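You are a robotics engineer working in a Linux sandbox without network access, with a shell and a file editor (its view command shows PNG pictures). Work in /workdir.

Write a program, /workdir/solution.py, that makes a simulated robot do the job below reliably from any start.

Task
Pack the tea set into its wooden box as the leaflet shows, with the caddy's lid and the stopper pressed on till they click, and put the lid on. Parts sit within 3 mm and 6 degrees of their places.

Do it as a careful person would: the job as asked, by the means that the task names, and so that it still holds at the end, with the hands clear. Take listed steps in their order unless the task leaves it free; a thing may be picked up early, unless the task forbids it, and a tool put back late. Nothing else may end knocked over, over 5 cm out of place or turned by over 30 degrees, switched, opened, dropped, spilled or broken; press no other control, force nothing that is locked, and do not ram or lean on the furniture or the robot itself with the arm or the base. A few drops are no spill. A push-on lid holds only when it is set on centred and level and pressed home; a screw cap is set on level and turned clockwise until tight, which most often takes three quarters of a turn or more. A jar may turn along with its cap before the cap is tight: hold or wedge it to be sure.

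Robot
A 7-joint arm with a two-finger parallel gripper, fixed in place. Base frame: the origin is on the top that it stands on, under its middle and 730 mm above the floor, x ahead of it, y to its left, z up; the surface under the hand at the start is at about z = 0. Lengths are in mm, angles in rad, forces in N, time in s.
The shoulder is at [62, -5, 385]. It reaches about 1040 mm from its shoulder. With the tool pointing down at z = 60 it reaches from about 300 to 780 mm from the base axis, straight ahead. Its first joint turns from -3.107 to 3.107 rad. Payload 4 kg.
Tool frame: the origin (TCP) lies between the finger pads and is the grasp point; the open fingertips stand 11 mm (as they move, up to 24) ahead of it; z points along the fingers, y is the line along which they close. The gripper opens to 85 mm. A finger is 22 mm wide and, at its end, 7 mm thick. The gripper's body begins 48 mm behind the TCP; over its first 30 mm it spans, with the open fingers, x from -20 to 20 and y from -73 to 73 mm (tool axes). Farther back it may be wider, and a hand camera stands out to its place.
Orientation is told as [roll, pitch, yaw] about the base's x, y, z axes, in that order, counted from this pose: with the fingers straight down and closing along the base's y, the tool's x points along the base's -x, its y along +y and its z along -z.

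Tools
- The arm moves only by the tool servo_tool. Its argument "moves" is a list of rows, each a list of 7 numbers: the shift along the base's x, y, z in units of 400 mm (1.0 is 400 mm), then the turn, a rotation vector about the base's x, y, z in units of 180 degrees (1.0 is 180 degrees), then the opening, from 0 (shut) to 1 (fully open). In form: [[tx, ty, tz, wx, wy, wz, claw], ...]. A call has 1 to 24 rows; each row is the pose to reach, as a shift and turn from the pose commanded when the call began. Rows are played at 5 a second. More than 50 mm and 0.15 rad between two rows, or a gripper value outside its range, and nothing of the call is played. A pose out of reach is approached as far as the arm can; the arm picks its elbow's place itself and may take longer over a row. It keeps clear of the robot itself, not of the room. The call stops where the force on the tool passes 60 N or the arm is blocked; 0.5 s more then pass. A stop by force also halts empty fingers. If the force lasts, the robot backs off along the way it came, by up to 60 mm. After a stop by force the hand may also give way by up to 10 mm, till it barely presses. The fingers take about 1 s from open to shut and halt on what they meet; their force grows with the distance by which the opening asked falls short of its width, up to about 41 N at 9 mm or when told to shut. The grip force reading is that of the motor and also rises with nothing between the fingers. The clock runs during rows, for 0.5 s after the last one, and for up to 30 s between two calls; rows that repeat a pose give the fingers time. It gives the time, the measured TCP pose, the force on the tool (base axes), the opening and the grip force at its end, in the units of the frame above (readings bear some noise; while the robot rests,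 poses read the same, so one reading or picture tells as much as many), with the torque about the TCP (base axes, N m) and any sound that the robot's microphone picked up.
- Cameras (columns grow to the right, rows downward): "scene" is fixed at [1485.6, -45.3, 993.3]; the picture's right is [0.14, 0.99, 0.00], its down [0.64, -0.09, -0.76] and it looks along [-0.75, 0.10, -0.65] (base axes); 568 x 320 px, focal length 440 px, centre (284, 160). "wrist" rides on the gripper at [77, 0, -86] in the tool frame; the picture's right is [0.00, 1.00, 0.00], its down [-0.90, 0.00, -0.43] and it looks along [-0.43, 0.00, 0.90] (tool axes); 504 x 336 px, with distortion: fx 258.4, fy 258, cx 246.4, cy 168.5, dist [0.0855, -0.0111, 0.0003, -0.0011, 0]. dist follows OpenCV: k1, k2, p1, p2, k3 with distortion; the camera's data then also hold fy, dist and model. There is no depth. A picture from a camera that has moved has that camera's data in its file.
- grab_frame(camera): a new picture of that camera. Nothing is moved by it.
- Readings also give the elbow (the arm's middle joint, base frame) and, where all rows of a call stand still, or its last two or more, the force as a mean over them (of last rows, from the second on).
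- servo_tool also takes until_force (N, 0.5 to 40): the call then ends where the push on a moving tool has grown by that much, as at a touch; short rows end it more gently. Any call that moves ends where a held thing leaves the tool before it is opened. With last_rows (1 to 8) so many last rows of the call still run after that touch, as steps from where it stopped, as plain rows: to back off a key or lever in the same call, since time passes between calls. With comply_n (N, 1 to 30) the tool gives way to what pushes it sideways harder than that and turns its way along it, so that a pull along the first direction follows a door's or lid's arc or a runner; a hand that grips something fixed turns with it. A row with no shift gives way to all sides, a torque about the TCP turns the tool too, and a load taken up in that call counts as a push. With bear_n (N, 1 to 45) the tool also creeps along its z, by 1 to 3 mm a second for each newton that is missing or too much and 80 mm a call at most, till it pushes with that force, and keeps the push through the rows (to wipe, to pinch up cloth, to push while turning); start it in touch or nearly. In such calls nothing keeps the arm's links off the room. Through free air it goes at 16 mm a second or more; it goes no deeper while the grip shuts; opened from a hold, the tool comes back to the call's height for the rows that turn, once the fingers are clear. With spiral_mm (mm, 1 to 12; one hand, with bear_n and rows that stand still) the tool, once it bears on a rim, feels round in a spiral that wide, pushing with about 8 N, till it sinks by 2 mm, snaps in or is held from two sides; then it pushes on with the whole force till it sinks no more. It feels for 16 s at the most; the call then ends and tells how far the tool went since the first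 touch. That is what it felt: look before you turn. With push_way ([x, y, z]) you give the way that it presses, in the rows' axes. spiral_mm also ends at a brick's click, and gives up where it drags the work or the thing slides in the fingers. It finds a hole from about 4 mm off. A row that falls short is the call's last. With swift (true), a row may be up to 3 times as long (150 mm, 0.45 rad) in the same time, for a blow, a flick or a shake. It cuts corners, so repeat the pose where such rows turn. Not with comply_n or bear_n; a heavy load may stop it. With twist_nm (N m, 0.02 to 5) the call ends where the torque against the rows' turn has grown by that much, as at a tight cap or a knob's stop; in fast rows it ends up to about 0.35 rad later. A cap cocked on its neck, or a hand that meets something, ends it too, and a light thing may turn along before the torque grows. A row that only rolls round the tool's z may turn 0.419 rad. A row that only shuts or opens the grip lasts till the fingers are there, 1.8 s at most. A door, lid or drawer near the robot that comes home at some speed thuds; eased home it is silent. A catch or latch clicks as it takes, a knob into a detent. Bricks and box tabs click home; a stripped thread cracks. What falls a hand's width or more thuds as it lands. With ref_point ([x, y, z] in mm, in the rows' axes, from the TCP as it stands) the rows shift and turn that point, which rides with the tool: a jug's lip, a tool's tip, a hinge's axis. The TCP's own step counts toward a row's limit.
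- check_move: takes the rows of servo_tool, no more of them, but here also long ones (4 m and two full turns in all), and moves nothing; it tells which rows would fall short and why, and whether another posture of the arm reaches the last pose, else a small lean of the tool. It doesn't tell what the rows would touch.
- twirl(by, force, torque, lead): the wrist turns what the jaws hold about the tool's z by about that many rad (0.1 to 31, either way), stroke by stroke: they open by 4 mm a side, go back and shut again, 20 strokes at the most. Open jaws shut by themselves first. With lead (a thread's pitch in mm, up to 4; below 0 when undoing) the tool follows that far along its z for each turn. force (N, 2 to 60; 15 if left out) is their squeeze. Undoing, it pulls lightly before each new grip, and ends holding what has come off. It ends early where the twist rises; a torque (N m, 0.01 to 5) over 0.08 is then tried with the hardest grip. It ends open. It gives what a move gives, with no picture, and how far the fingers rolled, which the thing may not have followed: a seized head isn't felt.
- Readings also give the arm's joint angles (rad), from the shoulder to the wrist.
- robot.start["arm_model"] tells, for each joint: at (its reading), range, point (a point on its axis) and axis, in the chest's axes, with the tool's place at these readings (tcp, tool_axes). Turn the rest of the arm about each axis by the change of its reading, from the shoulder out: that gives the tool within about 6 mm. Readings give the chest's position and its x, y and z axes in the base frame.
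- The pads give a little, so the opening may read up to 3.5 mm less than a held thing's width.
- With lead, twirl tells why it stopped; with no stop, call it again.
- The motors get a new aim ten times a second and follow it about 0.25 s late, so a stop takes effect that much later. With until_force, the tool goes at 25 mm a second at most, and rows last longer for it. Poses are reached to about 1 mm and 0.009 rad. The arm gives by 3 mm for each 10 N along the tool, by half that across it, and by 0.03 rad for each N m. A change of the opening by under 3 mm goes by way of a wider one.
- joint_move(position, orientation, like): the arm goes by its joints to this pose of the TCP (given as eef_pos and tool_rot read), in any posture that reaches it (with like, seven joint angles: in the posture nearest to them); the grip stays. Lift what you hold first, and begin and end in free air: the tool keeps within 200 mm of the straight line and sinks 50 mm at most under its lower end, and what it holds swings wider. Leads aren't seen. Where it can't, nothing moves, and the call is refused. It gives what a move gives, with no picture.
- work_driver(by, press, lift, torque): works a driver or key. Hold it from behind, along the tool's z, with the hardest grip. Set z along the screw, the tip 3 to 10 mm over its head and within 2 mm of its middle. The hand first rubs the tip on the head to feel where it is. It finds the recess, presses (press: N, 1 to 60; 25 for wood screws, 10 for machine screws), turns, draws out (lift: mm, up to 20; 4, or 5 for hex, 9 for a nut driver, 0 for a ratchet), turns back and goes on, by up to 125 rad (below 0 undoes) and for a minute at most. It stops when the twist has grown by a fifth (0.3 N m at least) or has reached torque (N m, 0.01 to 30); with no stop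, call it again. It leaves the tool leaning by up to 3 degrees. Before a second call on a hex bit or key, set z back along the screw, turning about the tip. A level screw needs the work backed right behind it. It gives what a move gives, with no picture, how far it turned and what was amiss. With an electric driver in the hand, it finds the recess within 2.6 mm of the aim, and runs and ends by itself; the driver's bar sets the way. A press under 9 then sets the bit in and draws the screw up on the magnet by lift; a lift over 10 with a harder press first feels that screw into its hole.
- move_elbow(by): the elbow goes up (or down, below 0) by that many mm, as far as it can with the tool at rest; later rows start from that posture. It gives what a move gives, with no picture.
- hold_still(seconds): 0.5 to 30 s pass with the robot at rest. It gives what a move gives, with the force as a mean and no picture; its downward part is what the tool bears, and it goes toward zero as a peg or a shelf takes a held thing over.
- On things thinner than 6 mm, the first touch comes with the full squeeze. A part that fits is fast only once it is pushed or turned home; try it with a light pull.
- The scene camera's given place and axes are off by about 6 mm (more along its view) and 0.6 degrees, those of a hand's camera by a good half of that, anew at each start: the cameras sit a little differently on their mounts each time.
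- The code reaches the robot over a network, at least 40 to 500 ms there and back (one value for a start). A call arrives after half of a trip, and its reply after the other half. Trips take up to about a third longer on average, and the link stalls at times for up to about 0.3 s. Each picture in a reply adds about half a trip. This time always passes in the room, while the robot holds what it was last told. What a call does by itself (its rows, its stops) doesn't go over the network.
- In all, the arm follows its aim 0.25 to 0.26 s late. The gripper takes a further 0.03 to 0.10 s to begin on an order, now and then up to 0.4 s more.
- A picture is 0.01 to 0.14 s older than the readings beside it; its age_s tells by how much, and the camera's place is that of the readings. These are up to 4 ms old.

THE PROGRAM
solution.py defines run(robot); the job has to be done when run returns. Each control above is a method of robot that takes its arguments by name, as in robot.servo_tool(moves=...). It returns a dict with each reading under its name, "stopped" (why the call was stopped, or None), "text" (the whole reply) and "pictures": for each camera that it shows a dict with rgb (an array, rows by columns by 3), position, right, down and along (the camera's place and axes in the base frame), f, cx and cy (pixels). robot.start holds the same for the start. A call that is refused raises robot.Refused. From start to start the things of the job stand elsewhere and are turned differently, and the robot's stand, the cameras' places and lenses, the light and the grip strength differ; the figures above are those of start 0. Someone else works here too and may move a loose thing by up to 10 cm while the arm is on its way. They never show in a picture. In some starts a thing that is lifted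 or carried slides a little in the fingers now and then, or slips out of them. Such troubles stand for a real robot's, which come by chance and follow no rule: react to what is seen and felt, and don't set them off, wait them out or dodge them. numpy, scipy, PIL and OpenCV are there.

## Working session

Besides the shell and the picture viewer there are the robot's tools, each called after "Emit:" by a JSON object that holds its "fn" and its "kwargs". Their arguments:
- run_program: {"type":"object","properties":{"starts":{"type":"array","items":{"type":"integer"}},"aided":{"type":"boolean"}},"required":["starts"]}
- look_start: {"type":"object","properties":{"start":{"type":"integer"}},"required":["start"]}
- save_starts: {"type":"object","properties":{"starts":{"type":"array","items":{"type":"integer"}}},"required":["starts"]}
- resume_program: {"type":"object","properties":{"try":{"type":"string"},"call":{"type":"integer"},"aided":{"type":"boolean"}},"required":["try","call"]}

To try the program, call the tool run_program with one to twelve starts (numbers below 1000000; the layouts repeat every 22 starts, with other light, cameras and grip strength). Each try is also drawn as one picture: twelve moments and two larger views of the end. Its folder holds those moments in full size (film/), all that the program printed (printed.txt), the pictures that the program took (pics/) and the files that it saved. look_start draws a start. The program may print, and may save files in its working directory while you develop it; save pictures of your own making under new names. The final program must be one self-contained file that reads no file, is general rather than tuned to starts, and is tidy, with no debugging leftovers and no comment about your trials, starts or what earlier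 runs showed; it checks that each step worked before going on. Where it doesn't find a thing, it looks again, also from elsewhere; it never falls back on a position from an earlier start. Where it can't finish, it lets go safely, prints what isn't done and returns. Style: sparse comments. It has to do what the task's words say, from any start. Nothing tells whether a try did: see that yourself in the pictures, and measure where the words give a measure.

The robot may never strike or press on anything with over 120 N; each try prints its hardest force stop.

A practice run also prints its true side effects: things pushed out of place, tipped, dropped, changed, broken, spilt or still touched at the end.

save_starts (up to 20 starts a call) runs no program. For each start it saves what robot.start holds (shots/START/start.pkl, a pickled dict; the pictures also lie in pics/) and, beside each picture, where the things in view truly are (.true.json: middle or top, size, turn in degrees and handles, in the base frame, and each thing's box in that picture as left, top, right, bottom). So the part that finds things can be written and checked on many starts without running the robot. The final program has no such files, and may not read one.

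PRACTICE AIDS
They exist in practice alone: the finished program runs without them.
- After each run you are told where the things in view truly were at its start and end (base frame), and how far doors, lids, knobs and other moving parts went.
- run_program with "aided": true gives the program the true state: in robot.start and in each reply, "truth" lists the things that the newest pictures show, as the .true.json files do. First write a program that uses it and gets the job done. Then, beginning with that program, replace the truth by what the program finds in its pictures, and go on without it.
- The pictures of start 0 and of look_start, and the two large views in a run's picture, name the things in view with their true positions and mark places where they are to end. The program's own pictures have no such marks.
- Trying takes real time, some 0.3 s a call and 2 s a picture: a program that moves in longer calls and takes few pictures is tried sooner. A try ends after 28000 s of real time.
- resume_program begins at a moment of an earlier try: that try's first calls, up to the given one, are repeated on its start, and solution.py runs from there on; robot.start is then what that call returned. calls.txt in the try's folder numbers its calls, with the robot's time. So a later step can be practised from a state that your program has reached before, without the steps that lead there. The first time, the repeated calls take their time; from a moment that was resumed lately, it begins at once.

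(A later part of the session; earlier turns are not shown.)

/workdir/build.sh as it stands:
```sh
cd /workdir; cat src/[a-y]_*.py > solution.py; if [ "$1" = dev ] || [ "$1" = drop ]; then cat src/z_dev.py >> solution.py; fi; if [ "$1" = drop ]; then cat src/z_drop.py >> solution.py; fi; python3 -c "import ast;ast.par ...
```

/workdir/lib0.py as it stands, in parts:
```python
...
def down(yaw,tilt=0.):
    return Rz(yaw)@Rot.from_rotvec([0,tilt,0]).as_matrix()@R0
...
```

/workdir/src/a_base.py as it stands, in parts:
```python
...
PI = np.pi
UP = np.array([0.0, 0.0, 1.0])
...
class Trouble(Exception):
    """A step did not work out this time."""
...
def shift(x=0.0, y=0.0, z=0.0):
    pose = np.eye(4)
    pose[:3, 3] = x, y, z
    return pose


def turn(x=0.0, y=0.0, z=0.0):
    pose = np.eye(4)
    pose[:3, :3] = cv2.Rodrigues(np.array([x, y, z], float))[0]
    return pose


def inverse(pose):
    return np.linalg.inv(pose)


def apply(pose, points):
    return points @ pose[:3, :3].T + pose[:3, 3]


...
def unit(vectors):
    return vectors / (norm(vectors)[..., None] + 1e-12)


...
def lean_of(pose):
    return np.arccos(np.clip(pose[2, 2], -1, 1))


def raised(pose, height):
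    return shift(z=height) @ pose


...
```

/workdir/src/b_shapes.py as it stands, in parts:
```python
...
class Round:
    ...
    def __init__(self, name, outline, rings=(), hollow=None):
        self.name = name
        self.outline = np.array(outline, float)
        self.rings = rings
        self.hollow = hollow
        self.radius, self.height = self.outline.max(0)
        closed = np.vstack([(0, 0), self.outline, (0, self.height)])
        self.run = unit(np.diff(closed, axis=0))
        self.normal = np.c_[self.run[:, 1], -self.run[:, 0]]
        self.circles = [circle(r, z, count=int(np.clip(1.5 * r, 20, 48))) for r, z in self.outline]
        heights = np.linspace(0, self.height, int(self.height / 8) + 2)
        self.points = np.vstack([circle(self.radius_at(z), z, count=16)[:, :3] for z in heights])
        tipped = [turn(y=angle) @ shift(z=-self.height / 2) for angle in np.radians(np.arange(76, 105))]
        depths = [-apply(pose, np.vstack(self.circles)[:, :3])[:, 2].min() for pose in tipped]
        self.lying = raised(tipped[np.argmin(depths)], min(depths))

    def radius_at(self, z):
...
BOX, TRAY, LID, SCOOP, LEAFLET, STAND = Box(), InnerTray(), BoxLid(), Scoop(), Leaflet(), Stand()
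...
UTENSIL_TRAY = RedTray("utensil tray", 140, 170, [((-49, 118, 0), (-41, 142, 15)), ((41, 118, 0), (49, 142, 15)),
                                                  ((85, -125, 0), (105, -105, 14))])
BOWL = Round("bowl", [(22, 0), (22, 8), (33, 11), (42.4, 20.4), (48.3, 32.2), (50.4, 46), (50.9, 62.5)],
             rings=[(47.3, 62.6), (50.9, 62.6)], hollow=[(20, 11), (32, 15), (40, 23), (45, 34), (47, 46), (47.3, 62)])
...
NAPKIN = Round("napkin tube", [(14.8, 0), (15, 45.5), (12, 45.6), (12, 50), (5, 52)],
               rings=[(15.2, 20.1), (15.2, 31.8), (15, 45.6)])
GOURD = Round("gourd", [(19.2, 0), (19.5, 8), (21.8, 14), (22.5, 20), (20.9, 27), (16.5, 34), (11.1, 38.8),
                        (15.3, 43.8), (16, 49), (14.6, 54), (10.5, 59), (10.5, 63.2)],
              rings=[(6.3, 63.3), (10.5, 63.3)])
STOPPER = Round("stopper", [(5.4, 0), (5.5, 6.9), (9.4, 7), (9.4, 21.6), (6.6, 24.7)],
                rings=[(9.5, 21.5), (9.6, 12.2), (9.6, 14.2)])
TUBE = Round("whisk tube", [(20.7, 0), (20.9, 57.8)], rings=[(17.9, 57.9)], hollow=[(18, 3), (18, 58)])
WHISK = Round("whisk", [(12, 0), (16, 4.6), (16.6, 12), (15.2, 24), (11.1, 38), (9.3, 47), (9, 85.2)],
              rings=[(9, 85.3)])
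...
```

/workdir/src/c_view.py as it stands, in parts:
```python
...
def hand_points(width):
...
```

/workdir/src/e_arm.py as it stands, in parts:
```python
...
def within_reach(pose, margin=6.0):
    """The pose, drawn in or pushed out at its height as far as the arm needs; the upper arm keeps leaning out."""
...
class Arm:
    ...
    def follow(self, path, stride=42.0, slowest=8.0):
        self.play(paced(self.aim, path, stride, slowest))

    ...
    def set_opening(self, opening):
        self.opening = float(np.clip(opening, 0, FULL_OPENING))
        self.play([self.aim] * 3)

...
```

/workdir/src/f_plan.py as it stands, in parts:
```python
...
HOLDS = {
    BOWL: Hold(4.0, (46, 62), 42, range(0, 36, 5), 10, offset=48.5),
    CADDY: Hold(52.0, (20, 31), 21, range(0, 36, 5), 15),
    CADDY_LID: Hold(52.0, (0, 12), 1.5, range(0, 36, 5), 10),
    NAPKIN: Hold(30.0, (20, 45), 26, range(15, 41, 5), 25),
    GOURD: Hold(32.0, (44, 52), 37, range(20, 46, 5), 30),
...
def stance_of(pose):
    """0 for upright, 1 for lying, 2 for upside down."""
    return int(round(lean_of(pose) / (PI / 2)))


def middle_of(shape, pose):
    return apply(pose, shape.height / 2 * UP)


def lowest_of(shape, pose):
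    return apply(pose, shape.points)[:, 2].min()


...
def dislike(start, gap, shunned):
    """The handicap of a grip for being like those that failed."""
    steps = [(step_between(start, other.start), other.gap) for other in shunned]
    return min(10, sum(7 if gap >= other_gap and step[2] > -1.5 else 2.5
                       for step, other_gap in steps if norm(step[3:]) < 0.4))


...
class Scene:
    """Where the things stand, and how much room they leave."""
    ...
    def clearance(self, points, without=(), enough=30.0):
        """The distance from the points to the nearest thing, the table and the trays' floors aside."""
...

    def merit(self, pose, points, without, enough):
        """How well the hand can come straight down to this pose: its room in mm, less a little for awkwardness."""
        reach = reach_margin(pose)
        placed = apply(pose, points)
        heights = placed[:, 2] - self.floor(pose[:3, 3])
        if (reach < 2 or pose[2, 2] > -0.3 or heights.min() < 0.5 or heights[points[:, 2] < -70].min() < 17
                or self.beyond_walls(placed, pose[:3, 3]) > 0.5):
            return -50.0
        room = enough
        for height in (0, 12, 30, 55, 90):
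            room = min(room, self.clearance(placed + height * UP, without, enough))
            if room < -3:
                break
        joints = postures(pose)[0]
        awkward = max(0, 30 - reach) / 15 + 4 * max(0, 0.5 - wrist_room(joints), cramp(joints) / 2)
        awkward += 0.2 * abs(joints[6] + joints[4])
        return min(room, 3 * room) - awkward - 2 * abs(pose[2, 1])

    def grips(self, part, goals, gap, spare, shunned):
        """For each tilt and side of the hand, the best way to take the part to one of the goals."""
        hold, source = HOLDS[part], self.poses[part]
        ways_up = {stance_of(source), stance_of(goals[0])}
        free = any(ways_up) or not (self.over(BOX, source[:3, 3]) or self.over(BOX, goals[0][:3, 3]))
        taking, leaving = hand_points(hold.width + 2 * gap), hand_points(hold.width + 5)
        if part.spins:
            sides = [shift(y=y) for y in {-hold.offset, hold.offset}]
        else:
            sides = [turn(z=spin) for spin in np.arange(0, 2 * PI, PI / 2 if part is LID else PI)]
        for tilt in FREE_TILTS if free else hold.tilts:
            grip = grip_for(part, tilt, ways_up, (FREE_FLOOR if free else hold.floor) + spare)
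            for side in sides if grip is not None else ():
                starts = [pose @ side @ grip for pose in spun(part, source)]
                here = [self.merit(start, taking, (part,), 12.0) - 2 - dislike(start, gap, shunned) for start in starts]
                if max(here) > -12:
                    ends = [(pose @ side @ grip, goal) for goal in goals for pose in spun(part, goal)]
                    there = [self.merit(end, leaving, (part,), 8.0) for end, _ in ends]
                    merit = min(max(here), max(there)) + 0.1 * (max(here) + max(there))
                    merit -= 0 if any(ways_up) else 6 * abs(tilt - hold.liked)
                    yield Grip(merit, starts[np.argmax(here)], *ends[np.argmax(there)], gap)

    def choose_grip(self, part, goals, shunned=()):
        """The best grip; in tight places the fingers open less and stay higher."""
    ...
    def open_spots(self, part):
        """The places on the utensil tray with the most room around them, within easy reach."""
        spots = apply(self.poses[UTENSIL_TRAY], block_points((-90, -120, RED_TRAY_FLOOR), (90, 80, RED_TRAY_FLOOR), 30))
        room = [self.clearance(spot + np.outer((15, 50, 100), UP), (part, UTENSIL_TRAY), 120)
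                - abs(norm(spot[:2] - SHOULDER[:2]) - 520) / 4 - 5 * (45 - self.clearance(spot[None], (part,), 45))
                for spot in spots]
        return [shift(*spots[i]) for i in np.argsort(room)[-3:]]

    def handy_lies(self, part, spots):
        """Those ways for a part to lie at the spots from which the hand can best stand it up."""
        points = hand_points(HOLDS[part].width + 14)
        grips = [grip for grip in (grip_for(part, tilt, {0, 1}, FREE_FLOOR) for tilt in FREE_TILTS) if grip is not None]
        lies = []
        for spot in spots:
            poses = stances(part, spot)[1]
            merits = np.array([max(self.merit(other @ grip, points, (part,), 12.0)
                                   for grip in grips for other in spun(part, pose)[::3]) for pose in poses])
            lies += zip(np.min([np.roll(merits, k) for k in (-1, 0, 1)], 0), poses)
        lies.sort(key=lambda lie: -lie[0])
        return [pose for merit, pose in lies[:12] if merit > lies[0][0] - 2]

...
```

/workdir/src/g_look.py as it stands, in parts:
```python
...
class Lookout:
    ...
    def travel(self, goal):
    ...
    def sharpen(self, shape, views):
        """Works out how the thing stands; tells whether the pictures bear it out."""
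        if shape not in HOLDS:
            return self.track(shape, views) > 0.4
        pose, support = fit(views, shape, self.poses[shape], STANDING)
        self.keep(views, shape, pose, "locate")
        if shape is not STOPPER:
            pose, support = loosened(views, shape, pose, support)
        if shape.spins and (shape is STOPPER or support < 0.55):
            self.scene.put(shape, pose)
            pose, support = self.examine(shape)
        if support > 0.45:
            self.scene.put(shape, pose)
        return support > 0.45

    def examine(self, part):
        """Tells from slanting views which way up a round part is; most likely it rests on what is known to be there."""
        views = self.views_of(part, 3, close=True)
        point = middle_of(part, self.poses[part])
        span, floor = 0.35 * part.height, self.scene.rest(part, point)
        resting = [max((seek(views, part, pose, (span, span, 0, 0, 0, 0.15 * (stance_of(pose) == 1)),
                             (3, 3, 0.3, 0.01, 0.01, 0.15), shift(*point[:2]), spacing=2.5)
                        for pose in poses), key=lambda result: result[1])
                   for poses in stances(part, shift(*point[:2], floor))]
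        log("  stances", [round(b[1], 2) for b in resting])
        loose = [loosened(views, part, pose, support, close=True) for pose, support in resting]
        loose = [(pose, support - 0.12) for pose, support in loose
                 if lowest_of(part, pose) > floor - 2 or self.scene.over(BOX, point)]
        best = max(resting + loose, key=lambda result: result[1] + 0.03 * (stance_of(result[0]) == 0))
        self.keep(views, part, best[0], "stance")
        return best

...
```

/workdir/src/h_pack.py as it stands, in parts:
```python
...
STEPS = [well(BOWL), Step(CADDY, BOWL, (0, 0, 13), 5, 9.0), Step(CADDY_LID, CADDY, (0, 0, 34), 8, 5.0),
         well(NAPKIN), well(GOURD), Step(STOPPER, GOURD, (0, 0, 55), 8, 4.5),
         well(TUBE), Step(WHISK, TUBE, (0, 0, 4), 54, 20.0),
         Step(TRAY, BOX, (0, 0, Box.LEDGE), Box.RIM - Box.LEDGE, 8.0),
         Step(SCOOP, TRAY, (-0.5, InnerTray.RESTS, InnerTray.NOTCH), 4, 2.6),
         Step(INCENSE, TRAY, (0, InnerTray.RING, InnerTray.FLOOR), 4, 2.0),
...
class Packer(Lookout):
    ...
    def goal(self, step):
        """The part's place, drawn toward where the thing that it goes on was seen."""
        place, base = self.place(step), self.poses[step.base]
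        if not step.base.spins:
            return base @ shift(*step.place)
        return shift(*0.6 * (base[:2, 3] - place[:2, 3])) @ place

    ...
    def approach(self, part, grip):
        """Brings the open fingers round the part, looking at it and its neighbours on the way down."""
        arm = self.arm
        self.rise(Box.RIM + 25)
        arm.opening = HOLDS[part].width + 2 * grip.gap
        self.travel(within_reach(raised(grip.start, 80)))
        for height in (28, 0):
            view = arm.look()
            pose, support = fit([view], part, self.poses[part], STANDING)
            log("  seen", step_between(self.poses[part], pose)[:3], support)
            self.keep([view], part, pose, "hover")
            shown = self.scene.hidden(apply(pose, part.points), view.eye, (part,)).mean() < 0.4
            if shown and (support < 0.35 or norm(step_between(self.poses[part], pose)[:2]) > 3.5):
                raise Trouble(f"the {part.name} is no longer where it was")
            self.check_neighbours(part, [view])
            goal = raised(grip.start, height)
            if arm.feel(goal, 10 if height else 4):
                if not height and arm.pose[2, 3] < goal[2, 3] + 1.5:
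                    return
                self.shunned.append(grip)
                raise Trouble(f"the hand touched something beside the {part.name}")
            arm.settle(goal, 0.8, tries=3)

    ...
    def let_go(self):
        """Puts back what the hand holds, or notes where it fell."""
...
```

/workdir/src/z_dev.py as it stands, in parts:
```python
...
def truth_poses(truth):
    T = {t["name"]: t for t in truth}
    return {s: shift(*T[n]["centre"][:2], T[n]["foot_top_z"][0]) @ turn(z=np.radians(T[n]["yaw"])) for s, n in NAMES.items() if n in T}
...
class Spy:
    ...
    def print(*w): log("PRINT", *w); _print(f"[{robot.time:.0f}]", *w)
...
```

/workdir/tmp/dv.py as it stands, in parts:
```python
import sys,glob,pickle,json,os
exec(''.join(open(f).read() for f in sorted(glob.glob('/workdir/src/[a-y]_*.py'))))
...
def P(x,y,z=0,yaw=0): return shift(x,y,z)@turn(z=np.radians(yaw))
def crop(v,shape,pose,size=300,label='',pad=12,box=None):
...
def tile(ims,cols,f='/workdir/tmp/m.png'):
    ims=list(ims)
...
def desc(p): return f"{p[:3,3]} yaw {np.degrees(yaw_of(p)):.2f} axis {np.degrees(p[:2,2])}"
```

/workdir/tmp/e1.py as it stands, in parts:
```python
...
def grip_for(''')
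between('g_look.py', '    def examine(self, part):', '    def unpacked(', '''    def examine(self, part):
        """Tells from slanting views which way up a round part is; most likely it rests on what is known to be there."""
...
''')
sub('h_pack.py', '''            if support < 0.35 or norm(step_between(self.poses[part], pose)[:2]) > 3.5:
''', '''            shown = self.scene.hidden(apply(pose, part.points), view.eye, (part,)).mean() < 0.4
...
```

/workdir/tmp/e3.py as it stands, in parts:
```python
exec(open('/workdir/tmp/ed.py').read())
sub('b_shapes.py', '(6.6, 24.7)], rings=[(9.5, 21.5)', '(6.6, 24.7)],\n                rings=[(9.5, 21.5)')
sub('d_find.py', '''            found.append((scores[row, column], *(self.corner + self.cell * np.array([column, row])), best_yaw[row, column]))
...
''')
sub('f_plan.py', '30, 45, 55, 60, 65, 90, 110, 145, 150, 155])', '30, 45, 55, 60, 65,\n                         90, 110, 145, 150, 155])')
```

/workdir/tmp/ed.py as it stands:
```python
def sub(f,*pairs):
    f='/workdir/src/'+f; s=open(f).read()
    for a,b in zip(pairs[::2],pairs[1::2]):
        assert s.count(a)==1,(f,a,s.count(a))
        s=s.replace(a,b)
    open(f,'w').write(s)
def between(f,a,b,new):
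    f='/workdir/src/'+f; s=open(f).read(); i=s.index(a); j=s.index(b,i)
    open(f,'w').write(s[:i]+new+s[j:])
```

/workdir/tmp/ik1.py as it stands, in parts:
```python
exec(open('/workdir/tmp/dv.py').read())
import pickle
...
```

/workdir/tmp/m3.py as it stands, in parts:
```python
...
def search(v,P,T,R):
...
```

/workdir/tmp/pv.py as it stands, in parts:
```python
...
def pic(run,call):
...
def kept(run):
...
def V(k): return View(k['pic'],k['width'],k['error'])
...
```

```bash
cd /workdir; export OMP_NUM_THREADS=1; python3 - <<'E'
exec(open('/workdir/tmp/dv.py').read())
print({s.name:(round(np.degrees(lean_of(s.lying))),s.lying[2,3].round(1)) for s in HOLDS if s.spins})
exec(open('/workdir/tmp/ed.py').read())
sub('b_shapes.py','''np.radians(np.arange(76, 105))]
        depths = [-apply(pose, np.vstack(self.circles)[:, :3])[:, 2].min() for pose in tipped]
        self.lying = raised(tipped[np.argmin(depths)], min(depths))
''','''np.radians(np.arange(35, 110))]
        depths = [-apply(pose, np.vstack(self.circles)[:, :3])[:, 2].min() for pose in tipped]
        depth, stable = min((depths[i], i) for i in range(1, len(depths) - 1) if depths[i] == min(depths[i - 1:i + 2]))
        self.lying = raised(tipped[stable], depth)
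''')
sub('f_plan.py','''    """0 for upright, 1 for lying, 2 for upside down."""
    return int(round(lean_of(pose) / (PI / 2)))
''','''    """0 for upright or leaning, 1 for lying, 2 for upside down."""
    return int(np.digitize(lean_of(pose), (1.0, 2.35)))


def backed_off(pose, far, part_pose):
    """The hand's pose drawn back from a part: out along the axis of a leaning one, then straight up."""
    way = UP if stance_of(part_pose) else part_pose[:3, 2]
    return shift(*way * min(far, 28)) @ raised(pose, max(0, far - 28))
''','''    def merit(self, pose, points, without, enough):
        """How well the hand can come straight down to this pose: its room in mm, less a little for awkwardness."""
''','''    def merit(self, pose, points, part, part_pose, enough):
        """How well the hand can come down to this pose at the part: its room in mm, less a little for awkwardness."""
''','''self.clearance(placed + height * UP, without, enough))''','''self.clearance(apply(backed_off(pose, height, part_pose), points), (part,), enough))''',
'''                here = [self.merit(start, taking, (part,), 12.0) - 2 - dislike(start, gap, shunned) for start in starts]
''','''                here = [self.merit(start, taking, part, source, 12.0) - 2 - dislike(start, gap, shunned)
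                        for start in starts]
''','''self.merit(end, leaving, (part,), 8.0) for end, _ in ends]''','''self.merit(end, leaving, part, goal, 8.0) for end, goal in ends]''',
'''self.merit(other @ grip, points, (part,), 12.0)''','''self.merit(other @ grip, points, part, pose, 12.0)''')
sub('g_look.py','0.15 * (stance_of(pose) == 1)),','0.15 * (len(poses) > 1)),')
sub('h_pack.py','within_reach(raised(grip.start, 80))','within_reach(backed_off(grip.start, 80, self.poses[part]))',
 'goal = raised(grip.start, height)','goal = backed_off(grip.start, height, self.poses[part])')
exec(open('/workdir/tmp/dv.py').read())
print({s.name:(round(np.degrees(lean_of(s.lying))),s.lying[2,3].round(1)) for s in HOLDS if s.spins})
E
grep -n "\.merit(" src/*.py; ls -la runs/026_start67/kept.pkl
```

```text
{'bowl': (76, np.float64(39.1)), 'caddy': (90, np.float64(25.9)), 'caddy lid': (104, np.float64(27.4)), 'napkin tube': (90, np.float64(15.0)), 'gourd': (103, np.float64(26.6)), 'stopper': (90, np.float64(9.4)), 'whisk tube': (90, np.float64(20.9)), 'whisk': (96, np.float64(17.9)), 'incense case': (90, np.float64(20.0))}
{'bowl': (45, np.float64(15.6)), 'caddy': (90, np.float64(25.9)), 'caddy lid': (91, np.float64(25.3)), 'napkin tube': (90, np.float64(15.0)), 'gourd': (103, np.float64(26.6)), 'stopper': (90, np.float64(9.4)), 'whisk tube': (90, np.float64(20.9)), 'whisk': (96, np.float64(17.9)), 'incense case': (90, np.float64(20.0))}
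src/f_plan.py:178:                here = [self.merit(start, taking, part, source, 12.0) - 2 - dislike(start, gap, shunned)
src/f_plan.py:182:                    there = [self.merit(end, leaving, part, goal, 8.0) for end, goal in ends]
src/f_plan.py:213:            merits = np.array([max(self.merit(other @ grip, points, part, pose, 12.0)
-rw-r--r-- 1 agent agent 80577681 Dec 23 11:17 runs/026_start67/kept.pkl
```

```bash
cd /workdir; export OMP_NUM_THREADS=1; cat > tmp/t7.py <<'E'
exec(open('/workdir/tmp/pv.py').read())
import time
K=kept('026_start67')
S=[k for k in K if k['tag']=='stance']
times=sorted({k['time'] for k in S})
ims=[]
for t in times[:3]:
    ks=[k for k in S if k['time']==t]; views=[V(k) for k in ks]
    L=Packer.__new__(Packer); L.scene=Scene(); L.poses=L.scene.poses
    L.poses.update(truth_poses(list(ks[0]['truth'].values())))
    true=L.poses[BOWL]; L.poses[BOWL]=P(764.4,-84.5,4)
    L.views_of=lambda *a,**k: views
    log=print
    t0=time.time(); pose,support=L.examine(BOWL)
    print(t,len(views),desc(pose),np.degrees(lean_of(pose)),support,middle_of(BOWL,pose),ks[0]['truth']['travel tea bowl']['centre'],time.time()-t0)
    ims+=[crop(v,BOWL,pose) for v in views]
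L.poses[BOWL]=pose
t0=time.time()
g=L.scene.choose_grip(BOWL,[L.goal(STEPS[0])]); print(g.merit,g.gap,desc(g.start),desc(g.end),time.time()-t0)
g=L.scene.choose_grip(BOWL,L.scene.open_spots(BOWL)); print(g.merit,g.gap,desc(g.start),desc(g.end))
tile(ims,6)
E
python3 tmp/t7.py
```

```text
  stances [0.29, 0.85, 0.23]
  loosened bowl [765.81 -84.71   3.97] 0.2916812598705292 [771.16 -84.19   5.16] 6.570396916604668 0.35348308086395264
  loosened bowl [796.93 -71.47  18.31] 0.847731602191925 [796.78 -71.55  18.11] 42.98204001351784 0.919888436794281
  loosened bowl [765.08 -84.36  66.51] 0.22526857256889343 [764.95 -82.3   68.57] 175.89885740640173 0.2685320973396301
284.0 3 [796.93 -71.47  18.31] yaw -157.56 axis [-36.26 -14.98] 43.22235999689118 0.847731602191925 [777.15 -79.64  41.08] [776.0, -81.0, 41.0] 10.146100759506226
  stances [0.28, 0.86, 0.22]
  loosened bowl [765.01 -84.95   3.88] 0.27737873792648315 [766.58 -82.73   1.95] 1.9231463241910889 0.3013152480125427
  loosened bowl [796.82 -71.58  18.17] 0.8589657664299011 [796.63 -71.73  17.92] 42.86651799230351 0.9006621241569519
  loosened bowl [764.1  -84.99  66.51] 0.21854154765605927 [763.49 -83.91  66.86] 178.22262053741218 0.2284780889749527
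329.5 3 [796.82 -71.58  18.17] yaw -157.64 axis [-36.25 -14.98] 43.20027255915966 0.8589657664299011 [777.05 -79.75  40.95] [776.0, -81.0, 41.0] 9.498645782470703
  stances [0.28, 0.85, 0.2]
  loosened bowl [765.37 -84.65   3.78] 0.28173360228538513 [771.72 -83.47   4.45] 7.703796491866869 0.3437974452972412
  loosened bowl [796.65 -71.31  18.06] 0.8453708410263061 [796.47 -71.43  17.8 ] 42.8332405694424 0.9076555371284485
  loosened bowl [764.31 -84.66  66.51] 0.20060943067073822 [763.92 -86.11  66.1 ] 177.39810558690925 0.23794089257717133
478.4 3 [796.65 -71.31  18.06] yaw -157.59 axis [-36.18 -14.99] 43.119999989592856 0.8453708410263061 [776.91 -79.48  40.87] [776.0, -81.0, 41.0] 9.785545825958252
9.745679211383443 7 [ 770.79 -134.51   66.15] yaw 22.41 axis [28.92 12.  ] [410.18 122.23  75.96] yaw -160.00 axis [9.35 3.4 ] 6.003269672393799
9.256405827432843 7 [ 772.1  -133.96   63.42] yaw -157.59 axis [44.96 18.59] [769.12 -18.86  68.99] yaw 180.00 axis [14.83 -0.  ]
```

View /workdir/tmp/m.png

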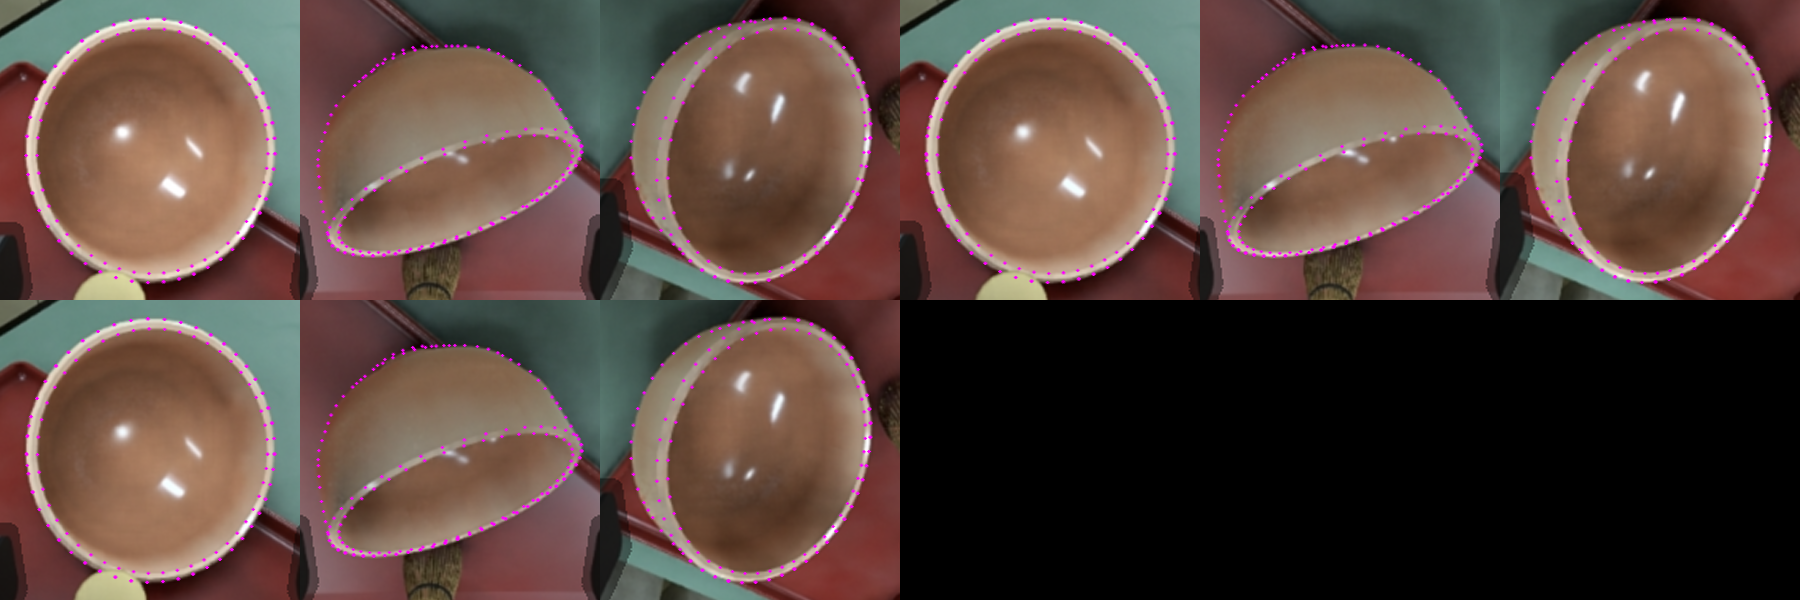

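```bash
cd /workdir; export OMP_NUM_THREADS=1; for p in bowl "caddy" "caddy lid" "napkin tube" gourd "whisk tube" whisk "incense case"; do echo -n "$p: "; grep -h "loosened $p \[" runs/02[246]*/log.txt | python3 -c "
import sys,re,numpy as np
v=[float(re.search(r'\] ([\d.]+) \[',l.split('loosened')[1])[1]) for l in sys.stdin]
print(len(v),np.percentile(v,[0,5,10,25,50]).round(2))"; done
python3 - <<'E'
exec(open('/workdir/tmp/ed.py').read())
sub('g_look.py','(shape is STOPPER or support < 0.55):','(shape is STOPPER or support < (0.75 if shape is BOWL else 0.55)):')
E
cat > src/z_drop.py <<'E'


DROPS = {BOWL: 1, NAPKIN: 1, GOURD: 1, TUBE: 1, WHISK: 1, SCOOP: 1}
STEPS[:] = [s for s in STEPS if s.part in DROPS or s.part is TRAY]
_hover = Packer.hover
_rng = None
def hover(self, step, end):
    global _rng
    if _rng is None:
        _rng = np.random.default_rng(int(abs(self.poses[BOX][0, 3] * 1000)) % 100000)
    part = step.part
    if DROPS.get(part, 0) > 0:
        DROPS[part] -= 1
        arm = self.arm
        now = arm.aim @ self.in_hand
        if part is SCOOP:
            inward = unit((self.poses[UTENSIL_TRAY][:3, 3] - now[:3, 3]) * (1, 1, 0))
            new = shift(*inward * _rng.uniform(12, 30)) @ now @ turn(z=_rng.uniform(-0.35, 0.35))
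            new[2, 3] = 22
            path = [raised(new, 6) @ inverse(self.in_hand), new @ inverse(self.in_hand)]
        else:
            options = []
            spots = self.scene.open_spots(part)
            for spot in spots:
                for spin in np.arange(12) * PI / 6:
                    for sign in (-1, 1):
                        level = spot @ turn(z=spin) @ shift(*-now[:3, 3]) @ arm.aim
                        tip = shift(*spot[:3, 3]) @ turn(*level[:3, 1] * sign * np.radians(45)) @ shift(*-spot[:3, 3])
                        pose = tip @ level
                        pose = raised(pose, 6 - lowest_of(part, pose @ self.in_hand))
                        options.append((self.scene.merit(pose, hand_points(HOLDS[part].width + 20), part, np.eye(4), 30) + _rng.uniform(0, 3), len(options), pose))
            merit, _, pose = max(options)
            log("DROP merit", merit)
            self.travel(within_reach(raised(pose, 30), 2))
            path = [pose]
        arm.follow(path, slowest=4)
        log("DROP", part.name)
        arm.set_opening(arm.width + 16)
        arm.follow([within_reach(raised(arm.aim, 80), 3)])
        arm.set_opening(0)
        raise Trouble("TEST drop")
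    return _hover(self, step, end)
Packer.hover = hover
_carry = Packer.carry_out
def carry_out(self, step):
    self.began = self.arm.reading["time_s"]
    if step.base is not BOX and step.base not in self.scene.packed:
        return
    try:
        _carry(self, step)
    except Trouble as t:
        print("FAILED", t)
        self.let_go()
Packer.carry_out = carry_out
Packer.overdue = lambda self: self.arm.reading["time_s"] > getattr(self, "began", 1e9) + 330
E
sh build.sh drop
```

```text
bowl: 184 [0.2  0.21 0.22 0.31 0.46]
caddy: 49 [0.62 0.68 0.7  0.74 0.79]
caddy lid: 55 [0.75 0.82 0.82 0.85 0.89]
napkin tube: 55 [0.54 0.56 0.6  0.67 0.74]
gourd: 49 [0.75 0.81 0.82 0.86 0.89]
whisk tube: 46 [0.73 0.76 0.8  0.84 0.9 ]
whisk: 44 [0.72 0.73 0.74 0.77 0.82]
incense case: 50 [0.81 0.84 0.86 0.92 0.95]
```

```bash
cd /workdir; grep -h "loosened bowl \[" $(ls runs/02[246]*/log.txt | grep -v 026_start67) | python3 -c "
import sys,re,numpy as np
v=[float(re.search(r'\] ([\d.]+) \[',l.split('loosened')[1])[1]) for l in sys.stdin]
print(len(v),np.sort(v)[:12].round(2))"
```

```text
86 [0.28 0.32 0.39 0.41 0.85 0.86 0.87 0.87 0.88 0.89 0.89 0.89]
```

Emit:
{"fn": "run_program", "kwargs": {"starts": [68,71,74,77], "aided": true}}

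```text
start 68: the program ran to its end; ended at 1267 s after 778 calls; force stops 0; side effects: none; picture: runs/027_start68/film.png
truly, at the start (base frame, mm): wooden tea set box middle [350.0, 149.0, 67.0], turned 138.0 degrees; black lacquer caddy middle [475.0, 232.0, 21.0], turned -83.0 degrees; blue and white napkin tube middle [880.0, -22.0, 26.0], turned 62.0 degrees; pale inner tray middle [266.0, 505.0, 17.0], turned 132.0 degrees; green sweets gourd middle [530.0, 289.0, 32.0], turned 38.0 degrees; brown whisk tube middle [714.0, 93.0, 33.0], turned 44.0 degrees; travel tea bowl middle [663.0, -87.0, 35.0], turned 171.0 degrees; small bamboo whisk middle [658.0, 64.0, 47.0], turned -18.0 degrees; bamboo tea scoop middle [539.0, -91.0, 17.0], turned 135.0 degrees; wooden box lid middle [125.0, 380.0, 21.0], turned 132.0 degrees; yellow incense case middle [604.0, 13.0, 13.0], turned -48.0 degrees; black caddy lid middle [537.0, -16.0, 14.0], turned -53.0 degrees; straw stopper middle [450.0, -21.0, 17.0], turned -171.0 degrees; red lid tray middle [191.0, 438.0, 7.0], turned 132.0 degrees
truly, at the end (base frame, mm): wooden tea set box middle [350.0, 149.0, 67.0], turned 138.0 degrees; black lacquer caddy middle [475.0, 232.0, 21.0], turned -83.0 degrees; pale inner tray middle [350.0, 150.0, 113.0], turned 138.0 degrees; bamboo tea scoop middle [325.0, 121.0, 116.0], turned 138.0 degrees; wooden box lid middle [125.0, 380.0, 21.0], turned 132.0 degrees; yellow incense case middle [604.0, 13.0, 13.0], turned -48.0 degrees; black caddy lid middle [537.0, -16.0, 14.0], turned -53.0 degrees; straw stopper middle [450.0, -21.0, 17.0], turned -171.0 degrees; tea set leaflet middle [335.0, -212.0, 133.0], turned 142.0 degrees; red utensil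 tray middle [631.0, 2.0, 7.0], turned 135.0 degrees; red lid tray middle [191.0, 438.0, 7.0], turned 132.0 degrees
truly, parts that move: red gift box inner wall turns from 90 (shut) to 0 (open) degrees: 0 at the start, 0 to 0 on the way, 0 at the end
[183] Trying again: TEST drop.
[307] Trying again: TEST drop.
[508] Trying again: TEST drop.
[611] Trying again: the whisk tube is no longer where it was.
[677] Trying again: TEST drop.
[805] Trying again: TEST drop.
[1140] Trying again: TEST drop.
[1185] Trying again: the scoop slid in the fingers.
[1267] The tea set is packed and the lid is on.

start 71: the program ran to its end; ended at 1604 s after 1006 calls; force stops 0; side effects: none; picture: runs/027_start71/film.png
truly, at the start (base frame, mm): wooden tea set box middle [452.0, 110.0, 67.0], turned 142.0 degrees; black lacquer caddy middle [648.0, -80.0, 25.0], turned 135.0 degrees; blue and white napkin tube middle [648.0, 120.0, 26.0], turned -137.0 degrees; pale inner tray middle [330.0, 438.0, 17.0], turned 137.0 degrees; green sweets gourd middle [580.0, 227.0, 32.0], turned -52.0 degrees; brown whisk tube middle [690.0, 179.0, 29.0], turned 12.0 degrees; travel tea bowl middle [726.0, -136.0, 35.0], turned 135.0 degrees; small bamboo whisk middle [834.0, -181.0, 43.0], turned -155.0 degrees; bamboo tea scoop middle [610.0, -161.0, 17.0], turned 135.0 degrees; wooden box lid middle [203.0, 300.0, 21.0], turned 137.0 degrees; yellow incense case middle [673.0, 9.0, 13.0], turned 135.0 degrees; black caddy lid middle [583.0, -44.0, 14.0], turned 149.0 degrees; straw stopper middle [871.0, 45.0, 13.0], turned -98.0 degrees; tea set leaflet middle [370.0, -223.0, 133.0], turned 139.0 degrees; red utensil tray middle [701.0, -69.0, 7.0], turned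 135.0 degrees
truly, at the end (base frame, mm): wooden tea set box middle [452.0, 110.0, 67.0], turned 142.0 degrees; black lacquer caddy middle [648.0, -80.0, 25.0], turned 135.0 degrees; pale inner tray middle [452.0, 110.0, 113.0], turned 142.0 degrees; bamboo tea scoop middle [429.0, 79.0, 116.0], turned 142.0 degrees; wooden box lid middle [203.0, 300.0, 21.0], turned 137.0 degrees; yellow incense case middle [671.0, 12.0, 13.0], turned 133.0 degrees; black caddy lid middle [583.0, -44.0, 14.0], turned 149.0 degrees; straw stopper middle [871.0, 45.0, 13.0], turned -98.0 degrees; red lid tray middle [262.0, 365.0, 7.0], turned 137.0 degrees; tea set leaflet middle [370.0, -223.0, 133.0], turned 139.0 degrees
[178] Trying again: TEST drop.
[292] Trying again: TEST drop.
[404] Trying again: a move was cut short (stopped in row 11: the held thing left the tool; the commanded pose is now the measured one).
[483] Trying again: the hand touched something beside the napkin tube.
[711] Trying again: TEST drop.
[1003] Trying again: TEST drop.
[1126] Trying again: TEST drop.
[1218] Trying again: a move was cut short (stopped in row 10: the held thing left the tool; the commanded pose is now the measured one).
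[1537] Trying again: TEST drop.
[1604] The tea set is packed and the lid is on.

start 74: the program ran to its end; ended at 1431 s after 926 calls; force stops 0; side effects: none; picture: runs/027_start74/film.png
truly, at the start (base frame, mm): wooden tea set box middle [332.0, 181.0, 67.0], turned 133.0 degrees; black lacquer caddy middle [648.0, 185.0, 25.0], turned -7.0 degrees; blue and white napkin tube middle [762.0, 84.0, 30.0], turned 173.0 degrees; pale inner tray middle [241.0, 535.0, 17.0], turned 135.0 degrees; green sweets gourd middle [437.0, 339.0, 32.0], turned -130.0 degrees; brown whisk tube middle [632.0, -25.0, 33.0], turned 3.0 degrees; travel tea bowl middle [791.0, -91.0, 31.0], turned -17.0 degrees; small bamboo whisk middle [529.0, 329.0, 43.0], turned -17.0 degrees; bamboo tea scoop middle [504.0, -55.0, 17.0], turned 135.0 degrees; wooden box lid middle [109.0, 402.0, 21.0], turned 135.0 degrees; yellow incense case middle [582.0, 105.0, 13.0], turned 75.0 degrees; black caddy lid middle [547.0, 21.0, 14.0], turned 111.0 degrees; straw stopper middle [460.0, 422.0, 13.0], turned 155.0 degrees; red lid tray middle [171.0, 464.0, 7.0], turned 135.0 degrees
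truly, at the end (base frame, mm): wooden tea set box middle [332.0, 181.0, 67.0], turned 133.0 degrees; black lacquer caddy middle [648.0, 184.0, 25.0], turned -7.0 degrees; pale inner tray middle [333.0, 182.0, 113.0], turned 133.0 degrees; bamboo tea scoop middle [304.0, 155.0, 116.0], turned 133.0 degrees; wooden box lid middle [109.0, 402.0, 21.0], turned 135.0 degrees; yellow incense case middle [581.0, 105.0, 13.0], turned 75.0 degrees; black caddy lid middle [546.0, 20.0, 14.0], turned 111.0 degrees; straw stopper middle [460.0, 422.0, 13.0], turned 155.0 degrees; red utensil tray middle [595.0, 36.0, 7.0], turned 135.0 degrees; tea set leaflet middle [331.0, -201.0, 133.0], turned 135.0 degrees; red lid tray middle [171.0, 464.0, 7.0], turned 135.0 degrees
truly, parts that move: red gift box inner wall turns from 90 (shut) to 0 (open) degrees: 0 at the start, 0 to 0 on the way, 0 at the end
[170] Trying again: TEST drop.
[290] Trying again: TEST drop.
[528] Trying again: TEST drop.
[725] Trying again: a move was cut short (stopped in row 10: the held thing left the tool; the commanded pose is now the measured one).
[883] Trying again: TEST drop.
[1008] Trying again: TEST drop.
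[1231] Trying again: a move was cut short (stopped in row 9: the held thing left the tool; the commanded pose is now the measured one).
[1354] Trying again: TEST drop.
[1431] The tea set is packed and the lid is on.

start 77: the program ran to its end; ended at 1387 s after 773 calls; force stops 0; side effects: none; picture: runs/027_start77/film.png
truly, at the start (base frame, mm): wooden tea set box middle [373.0, 154.0, 67.0], turned 144.0 degrees; black lacquer caddy middle [737.0, -134.0, 21.0], turned 93.0 degrees; blue and white napkin tube middle [708.0, 53.0, 30.0], turned 104.0 degrees; pale inner tray middle [258.0, 492.0, 17.0], turned 128.0 degrees; green sweets gourd middle [566.0, 207.0, 32.0], turned -35.0 degrees; brown whisk tube middle [788.0, 4.0, 33.0], turned 17.0 degrees; travel tea bowl middle [656.0, -66.0, 35.0], turned 135.0 degrees; small bamboo whisk middle [535.0, 325.0, 43.0], turned 160.0 degrees; bamboo tea scoop middle [539.0, -91.0, 17.0], turned 135.0 degrees; wooden box lid middle [110.0, 375.0, 21.0], turned 128.0 degrees; yellow incense case middle [591.0, 288.0, 9.0], turned -92.0 degrees; black caddy lid middle [589.0, 33.0, 14.0], turned -106.0 degrees; straw stopper middle [414.0, 356.0, 13.0], turned -15.0 degrees
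truly, at the end (base frame, mm): wooden tea set box middle [373.0, 154.0, 67.0], turned 144.0 degrees; black lacquer caddy middle [737.0, -134.0, 21.0], turned 93.0 degrees; pale inner tray middle [372.0, 155.0, 113.0], turned 144.0 degrees; bamboo tea scoop middle [351.0, 122.0, 116.0], turned 144.0 degrees; wooden box lid middle [110.0, 375.0, 21.0], turned 128.0 degrees; yellow incense case middle [591.0, 288.0, 9.0], turned -92.0 degrees; black caddy lid middle [589.0, 33.0, 14.0], turned -106.0 degrees; straw stopper middle [414.0, 356.0, 13.0], turned -15.0 degrees; red utensil tray middle [631.0, 2.0, 7.0], turned 135.0 degrees; tea set leaflet middle [349.0, -226.0, 133.0], turned 140.0 degrees
truly, parts that move: red gift box front wall turns from 90 (shut) to 0 (open) degrees: -0 at the start, -0 to -0 on the way, -0 at the end; red gift box wall top turns from 90 (shut) to 0 (open) degrees: -0 at the start, -0 to -0 on the way, -0 at the end; red gift box left front ear turns from 90 (shut) to 0 (open) degrees: -0 at the start, -0 to -0 on the way, -0 at the end; red gift box right front ear turns from 90 (shut) to 0 (open) degrees: -0 at the start, -0 to -0 on the way, -0 at the end; red gift box inner wall turns from 90 (shut) to 0 (open) degrees: 0 at the start, 0 to 0 on the way, 0 at the end
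[195] Trying again: TEST drop.
[333] Trying again: TEST drop.
[535] Trying again: TEST drop.
[832] Trying again: TEST drop.
[963] Trying again: TEST drop.
[1302] Trying again: TEST drop.
[1387] The tea set is packed and the lid is on.
```

```bash
cd /workdir; for s in 68 71 74 77; do echo == $s; grep -E "PRINT|\] grip |gripped|stances|HEARD|placed" runs/027_start$s/log.txt | cut -c1-130 | sed 's/Trying again: //; s/a move was cut short (stopped in//' ; done | awk '{printf "%s\n",$0}' | grep -v "gripped" | head -150
```

```text
== 68
[145 #85] grip bowl 9.79 7 [ 0.  28.4 10. ]
[183 #103] PRINT TEST drop.
[207 #118] placed bowl [ 280.4  -196.07   -4.41    0.02    0.05 -138.4 ] False
[207 #118] grip bowl 9.79 7 [ 0.   28.39 10.  ]
[267 #157] placed bowl [-0.05 -1.17 -0.   -0.   -0.   -0.  ] False
[274 #163] grip napkin tube 0.49 7 [  0.   -91.65  30.01]
[307 #185] PRINT TEST drop.
[351 #211]   stances [0.2, 0.82, 0.34]
[351 #211] placed napkin tube [ 390.35 -187.18   10.97  -51.9   -73.31    9.87] False
[351 #211] grip napkin tube 9.71 7 [151.03   0.    24.66]
[417 #242] grip napkin tube 0.49 7 [-10.   -91.63  29.99]
[468 #276] placed napkin tube [-0.03  0.74  0.   -0.    0.    0.  ] False
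[476 #283] grip gourd 6.58 7 [ 30.   178.41  30.  ]
[508 #302] PRINT TEST drop.
[530 #316] placed gourd [ 413.21 -253.4    -3.94    0.04    0.08 -138.38] False
[530 #316] grip gourd 6.58 7 [-10.   178.37  30.01]
[590 #350] placed gourd [ 1.34  0.27  0.   -0.01 -0.   -0.02] False
[600 #358] grip whisk tube 3.35 7 [30.01 98.38 35.01]
[611 #365] PRINT the whisk tube is no longer where it was.
[646 #390] placed whisk tube [ 406.81 -217.77   -4.04    0.05    0.09 -138.39] False
[646 #390] grip whisk tube 3.36 7 [ 0.   98.38 35.  ]
[677 #408] PRINT TEST drop.
[699 #422] placed whisk tube [ 379.76 -283.81   -3.99    0.05    0.09 -138.37] False
[699 #422] grip whisk tube 3.36 7 [-10.    98.36  35.  ]
[765 #460] placed whisk tube [ 0.38  0.16 -0.    0.   -0.   -0.  ] False
[772 #466] grip whisk 8.73 7 [10.   98.44 30.01]
[805 #485] PRINT TEST drop.
[867 #522]   stances [0.27, 0.77, 0.42]
[867 #522] placed whisk [ 305.52 -188.86    9.91  -68.39  -67.71   -5.53] False
[867 #522] grip whisk 9.57 7 [-48.89  60.    18.83]
[922 #549] grip whisk 9.76 7 [-120.23   10.     41.  ]
[970 #578] grip whisk 8.73 7 [10.   98.38 30.  ]
[1029 #614] placed whisk [-0.76 -0.74 -0.    0.   -0.   -0.  ] False
[1055 #628] grip inner tray 9.48 7 [-48.21 -41.61   4.99]
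[1110 #666] placed inner tray [-0.33  0.39  0.   -0.    0.   -0.19] False
[1116 #672] grip scoop 4.05 7 [-44.94 -41.81   5.  ]
[1140 #690] PRINT TEST drop.
[1167 #706] placed scoop [ 228.77 -197.23  -98.95   -0.3     0.59   10.49] False
[1167 #706] grip scoop 4.06 7 [-31.14 -41.83   4.75]
[1185 #721] PRINT the scoop slid in the fingers.
[1223 #743] placed scoop [ 226.68 -197.44 -100.83    0.73    3.25   10.44] False
[1223 #743] grip scoop 4.05 7 [-31.13 -41.8    2.36]
[1266 #777] placed scoop [-0.68 -1.19  0.   -0.    0.   -0.73] False
[1267 #778] PRINT The tea set is packed and the lid is on.
== 71
[142 #84] grip bowl 9.77 7 [-10.    22.53  10.  ]
[178 #103] PRINT TEST drop.
[205 #120] placed bowl [ 286.41 -153.92   -4.25    0.03    0.05 -142.54] False
[205 #120] grip bowl 9.77 7 [ 0.   22.53 10.  ]
[254 #151] placed bowl [-0.37 -0.6   0.   -0.   -0.   -0.  ] False
[260 #157] grip napkin tube 0.88 7 [120.   -87.46  30.  ]
[292 #178] PRINT TEST drop.
[332 #206]   stances [0.22, 0.83, 0.26]
[332 #206] placed napkin tube [ 377.   -148.15   10.89  -67.66  -59.68  -17.45] False
[332 #206] grip napkin tube 9.75 7 [120.35   0.    34.73]
[387 #234] grip napkin tube 0.92 7 [ -0.   -87.48  30.01]
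[404 #247] PRINT  row 11: the held thing left the tool; the commanded pose is now th
[458 #284]   stances [0.3, 0.86, 0.35]
[458 #284] placed napkin tube [ 259.74 -133.75   11.17 -103.52   11.86  -89.47] False
[458 #284] grip napkin tube -0.45 4 [ 24.46 140.     0.09]
[483 #295] PRINT the hand touched something beside the napkin tube.
[506 #311] placed napkin tube [ 259.5  -133.68   11.19 -103.57   12.14  -89.67] False
[506 #311] grip napkin tube 0.42 4 [-155.82    0.      0.09]
[557 #342] grip napkin tube 9.6 7 [-179.2    0.    35. ]
[608 #372] grip napkin tube 0.92 7 [  0.   -87.46  30.01]
[664 #408] placed napkin tube [-0.17 -0.15  0.   -0.   -0.   -0.  ] False
[671 #414] grip gourd 6.37 7 [ -30.   -177.46   29.99]
[711 #435] PRINT TEST drop.
[771 #472]   stances [0.2, 0.64, 0.19]
[771 #472] placed gourd [ 392.01 -171.85   23.2   -65.12  -80.58   -2.12] False
[771 #472] grip gourd 9.72 7 [-40.38 -20.    13.55]
[811 #496] grip gourd 9.65 7 [159.75   0.    43.  ]
[869 #526] grip gourd 6.4 7 [   0.   -177.45   29.99]
[959 #588] placed gourd [-0.27  1.46 -0.    0.    0.    0.  ] False
[969 #595] grip whisk tube 2.6 7 [  0.   102.58  35.  ]
[1003 #615] PRINT TEST drop.
[1029 #632] placed whisk tube [ 372.53 -255.04   -4.14   -0.      0.05 -142.55] False
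[1029 #632] grip whisk tube 2.61 7 [-10.   102.54  35.01]
[1086 #670] placed whisk tube [-0.1 -0.8 -0.   0.   0.   0. ] False
[1093 #676] grip whisk 8.31 7 [-10.   102.52  29.99]
[1126 #698] PRINT TEST drop.
[1192 #738]   stances [0.29, 0.8, 0.46]
[1192 #738] placed whisk [ 349.9  -301.8    10.22   11.62 -103.38   64.65] False
[1192 #738] grip whisk 9.75 7 [-129.65  -10.     36.23]
[1218 #752] PRINT  row 10: the held thing left the tool; the commanded pose is now t
[1277 #788]   stances [0.3, 0.5, 0.46]
[1277 #788] placed whisk [ 282.45 -391.91    9.26   14.53  -95.65   71.37] False
[1277 #788] grip whisk 2.83 7 [ 54.61 -40.    18.46]
[1330 #815] grip whisk 9.74 7 [139.53 -10.    41.01]
[1376 #844] grip whisk 8.3 7 [-10.   102.55  30.01]
[1440 #883] placed whisk [ 0.27 -1.05  0.    0.    0.    0.  ] False
[1458 #897] grip inner tray 9.55 7 [-42.38 -37.47   5.  ]
[1508 #933] placed inner tray [-0.09 -0.07 -0.   -0.    0.   -0.06] False
[1517 #940] grip scoop 4.13 7 [-44.74 -37.53   5.  ]
[1537 #956] PRINT TEST drop.
[1559 #971] placed scoop [ 191.54 -229.69  -98.98   -0.03   -0.02  -11.72] False
[1559 #971] grip scoop 4.13 7 [-49.16 -37.5    5.02]
[1603 #1005] placed scoop [-0.61 -0.77  0.   -0.    0.   -0.38] False
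[1604 #1006] PRINT The tea set is packed and the lid is on.
== 74
[138 #83] grip bowl 9.8 7 [ 0.   33.23 10.  ]
[170 #102] PRINT TEST drop.
[194 #116] placed bowl [ 318.5   -53.03   -4.06    0.04    0.08 -133.25] False
[194 #116] grip bowl 9.8 7 [10.   33.24 10.  ]
[248 #152] placed bowl [-0.43 -1.55 -0.   -0.   -0.   -0.01] False
[258 #159] grip napkin tube 0.41 7 [ 10.   -96.77  30.01]
[290 #179] PRINT TEST drop.
[346 #214]   stances [0.23, 0.86, 0.32]
[346 #214] placed napkin tube [ 427.89  -98.15   11.2    17.89 -101.16   86.51] False
[346 #214] grip napkin tube 9.74 7 [-113.11   10.     29.65]
[398 #242] grip napkin tube 0.41 7 [ 10.   -96.79  30.  ]
[474 #293] placed napkin tube [ 0.88 -0.11  0.   -0.    0.   -0.  ] False
[481 #300] grip gourd 6.8 7 [100.   173.27  30.  ]
[528 #326] PRINT TEST drop.
[587 #361]   stances [0.28, 0.61, 0.2]
[587 #361] placed gourd [ 470.81 -171.3    25.11   -1.84 -114.08   62.75] False
[587 #361] grip gourd 9.67 7 [45.2   0.   15.27]
[639 #390] grip gourd 8.94 7 [-179.64   10.     38.01]
[704 #428] grip gourd 6.83 7 [ 10.   173.22  30.  ]
[725 #444]       HEARD ['heard: thud']
[725 #444] PRINT  row 10: the held thing left the tool; the commanded pose is now th
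[755 #469] placed gourd [ 472.72 -134.37   -3.95    0.05    0.05 -133.19] False
[755 #469] grip gourd 6.83 7 [ 10.   173.18  30.  ]
[845 #537] placed gourd [-0.21  0.53  0.   -0.   -0.   -0.01] False
[853 #544] grip whisk tube 2.91 7 [-0.01 93.22 34.99]
[883 #564] PRINT TEST drop.
[904 #578] placed whisk tube [ 376.76 -262.15   -3.91    0.01    0.05 -133.26] False
[904 #578] grip whisk tube 2.91 7 [ 0.   93.25 35.  ]
[966 #618] placed whisk tube [-0.17  0.81 -0.    0.    0.    0.  ] False
[974 #624] grip whisk 8.19 7 [40.   93.27 30.01]
[1008 #644] PRINT TEST drop.
[1059 #679]   stances [0.34, 0.77, 0.5]
[1059 #679] placed whisk [ 329.44 -232.5    10.19   26.44 -108.29   87.23] False
[1059 #679] grip whisk 9.77 7 [-105.76    0.     41.05]
[1114 #713] grip whisk 8.2 7 [ 0.   93.24 30.  ]
[1177 #754] placed whisk [-0.35  0.1   0.   -0.   -0.   -0.  ] False
[1208 #770] grip inner tray 9.44 7 [-44.8  -46.73   4.97]
[1231 #785] PRINT  row 9: the held thing left the tool; the commanded pose is now th
[1274 #812] placed inner tray [-90.06 350.32 -96.    -0.02   0.01   0.64] False
[1274 #812] grip inner tray 9.44 7 [-46.07 -46.71   4.97]
[1329 #853] placed inner tray [ 0.87  0.71 -0.   -0.    0.    0.01] False
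[1335 #859] grip scoop 4.0 7 [-45.02 -46.76   5.  ]
[1354 #874] PRINT TEST drop.
[1379 #889] placed scoop [ 211.58 -197.66 -101.53   -2.49   -4.71   -7.06] False
[1379 #889] grip scoop 3.88 7 [126.27 133.25   2.08]
[1429 #925] placed scoop [-0.48 -0.62  0.   -0.   -0.   -0.15] False
[1431 #926] PRINT The tea set is packed and the lid is on.
== 77
[156 #83] grip bowl 9.79 7 [ 0.   24.34 10.  ]
```

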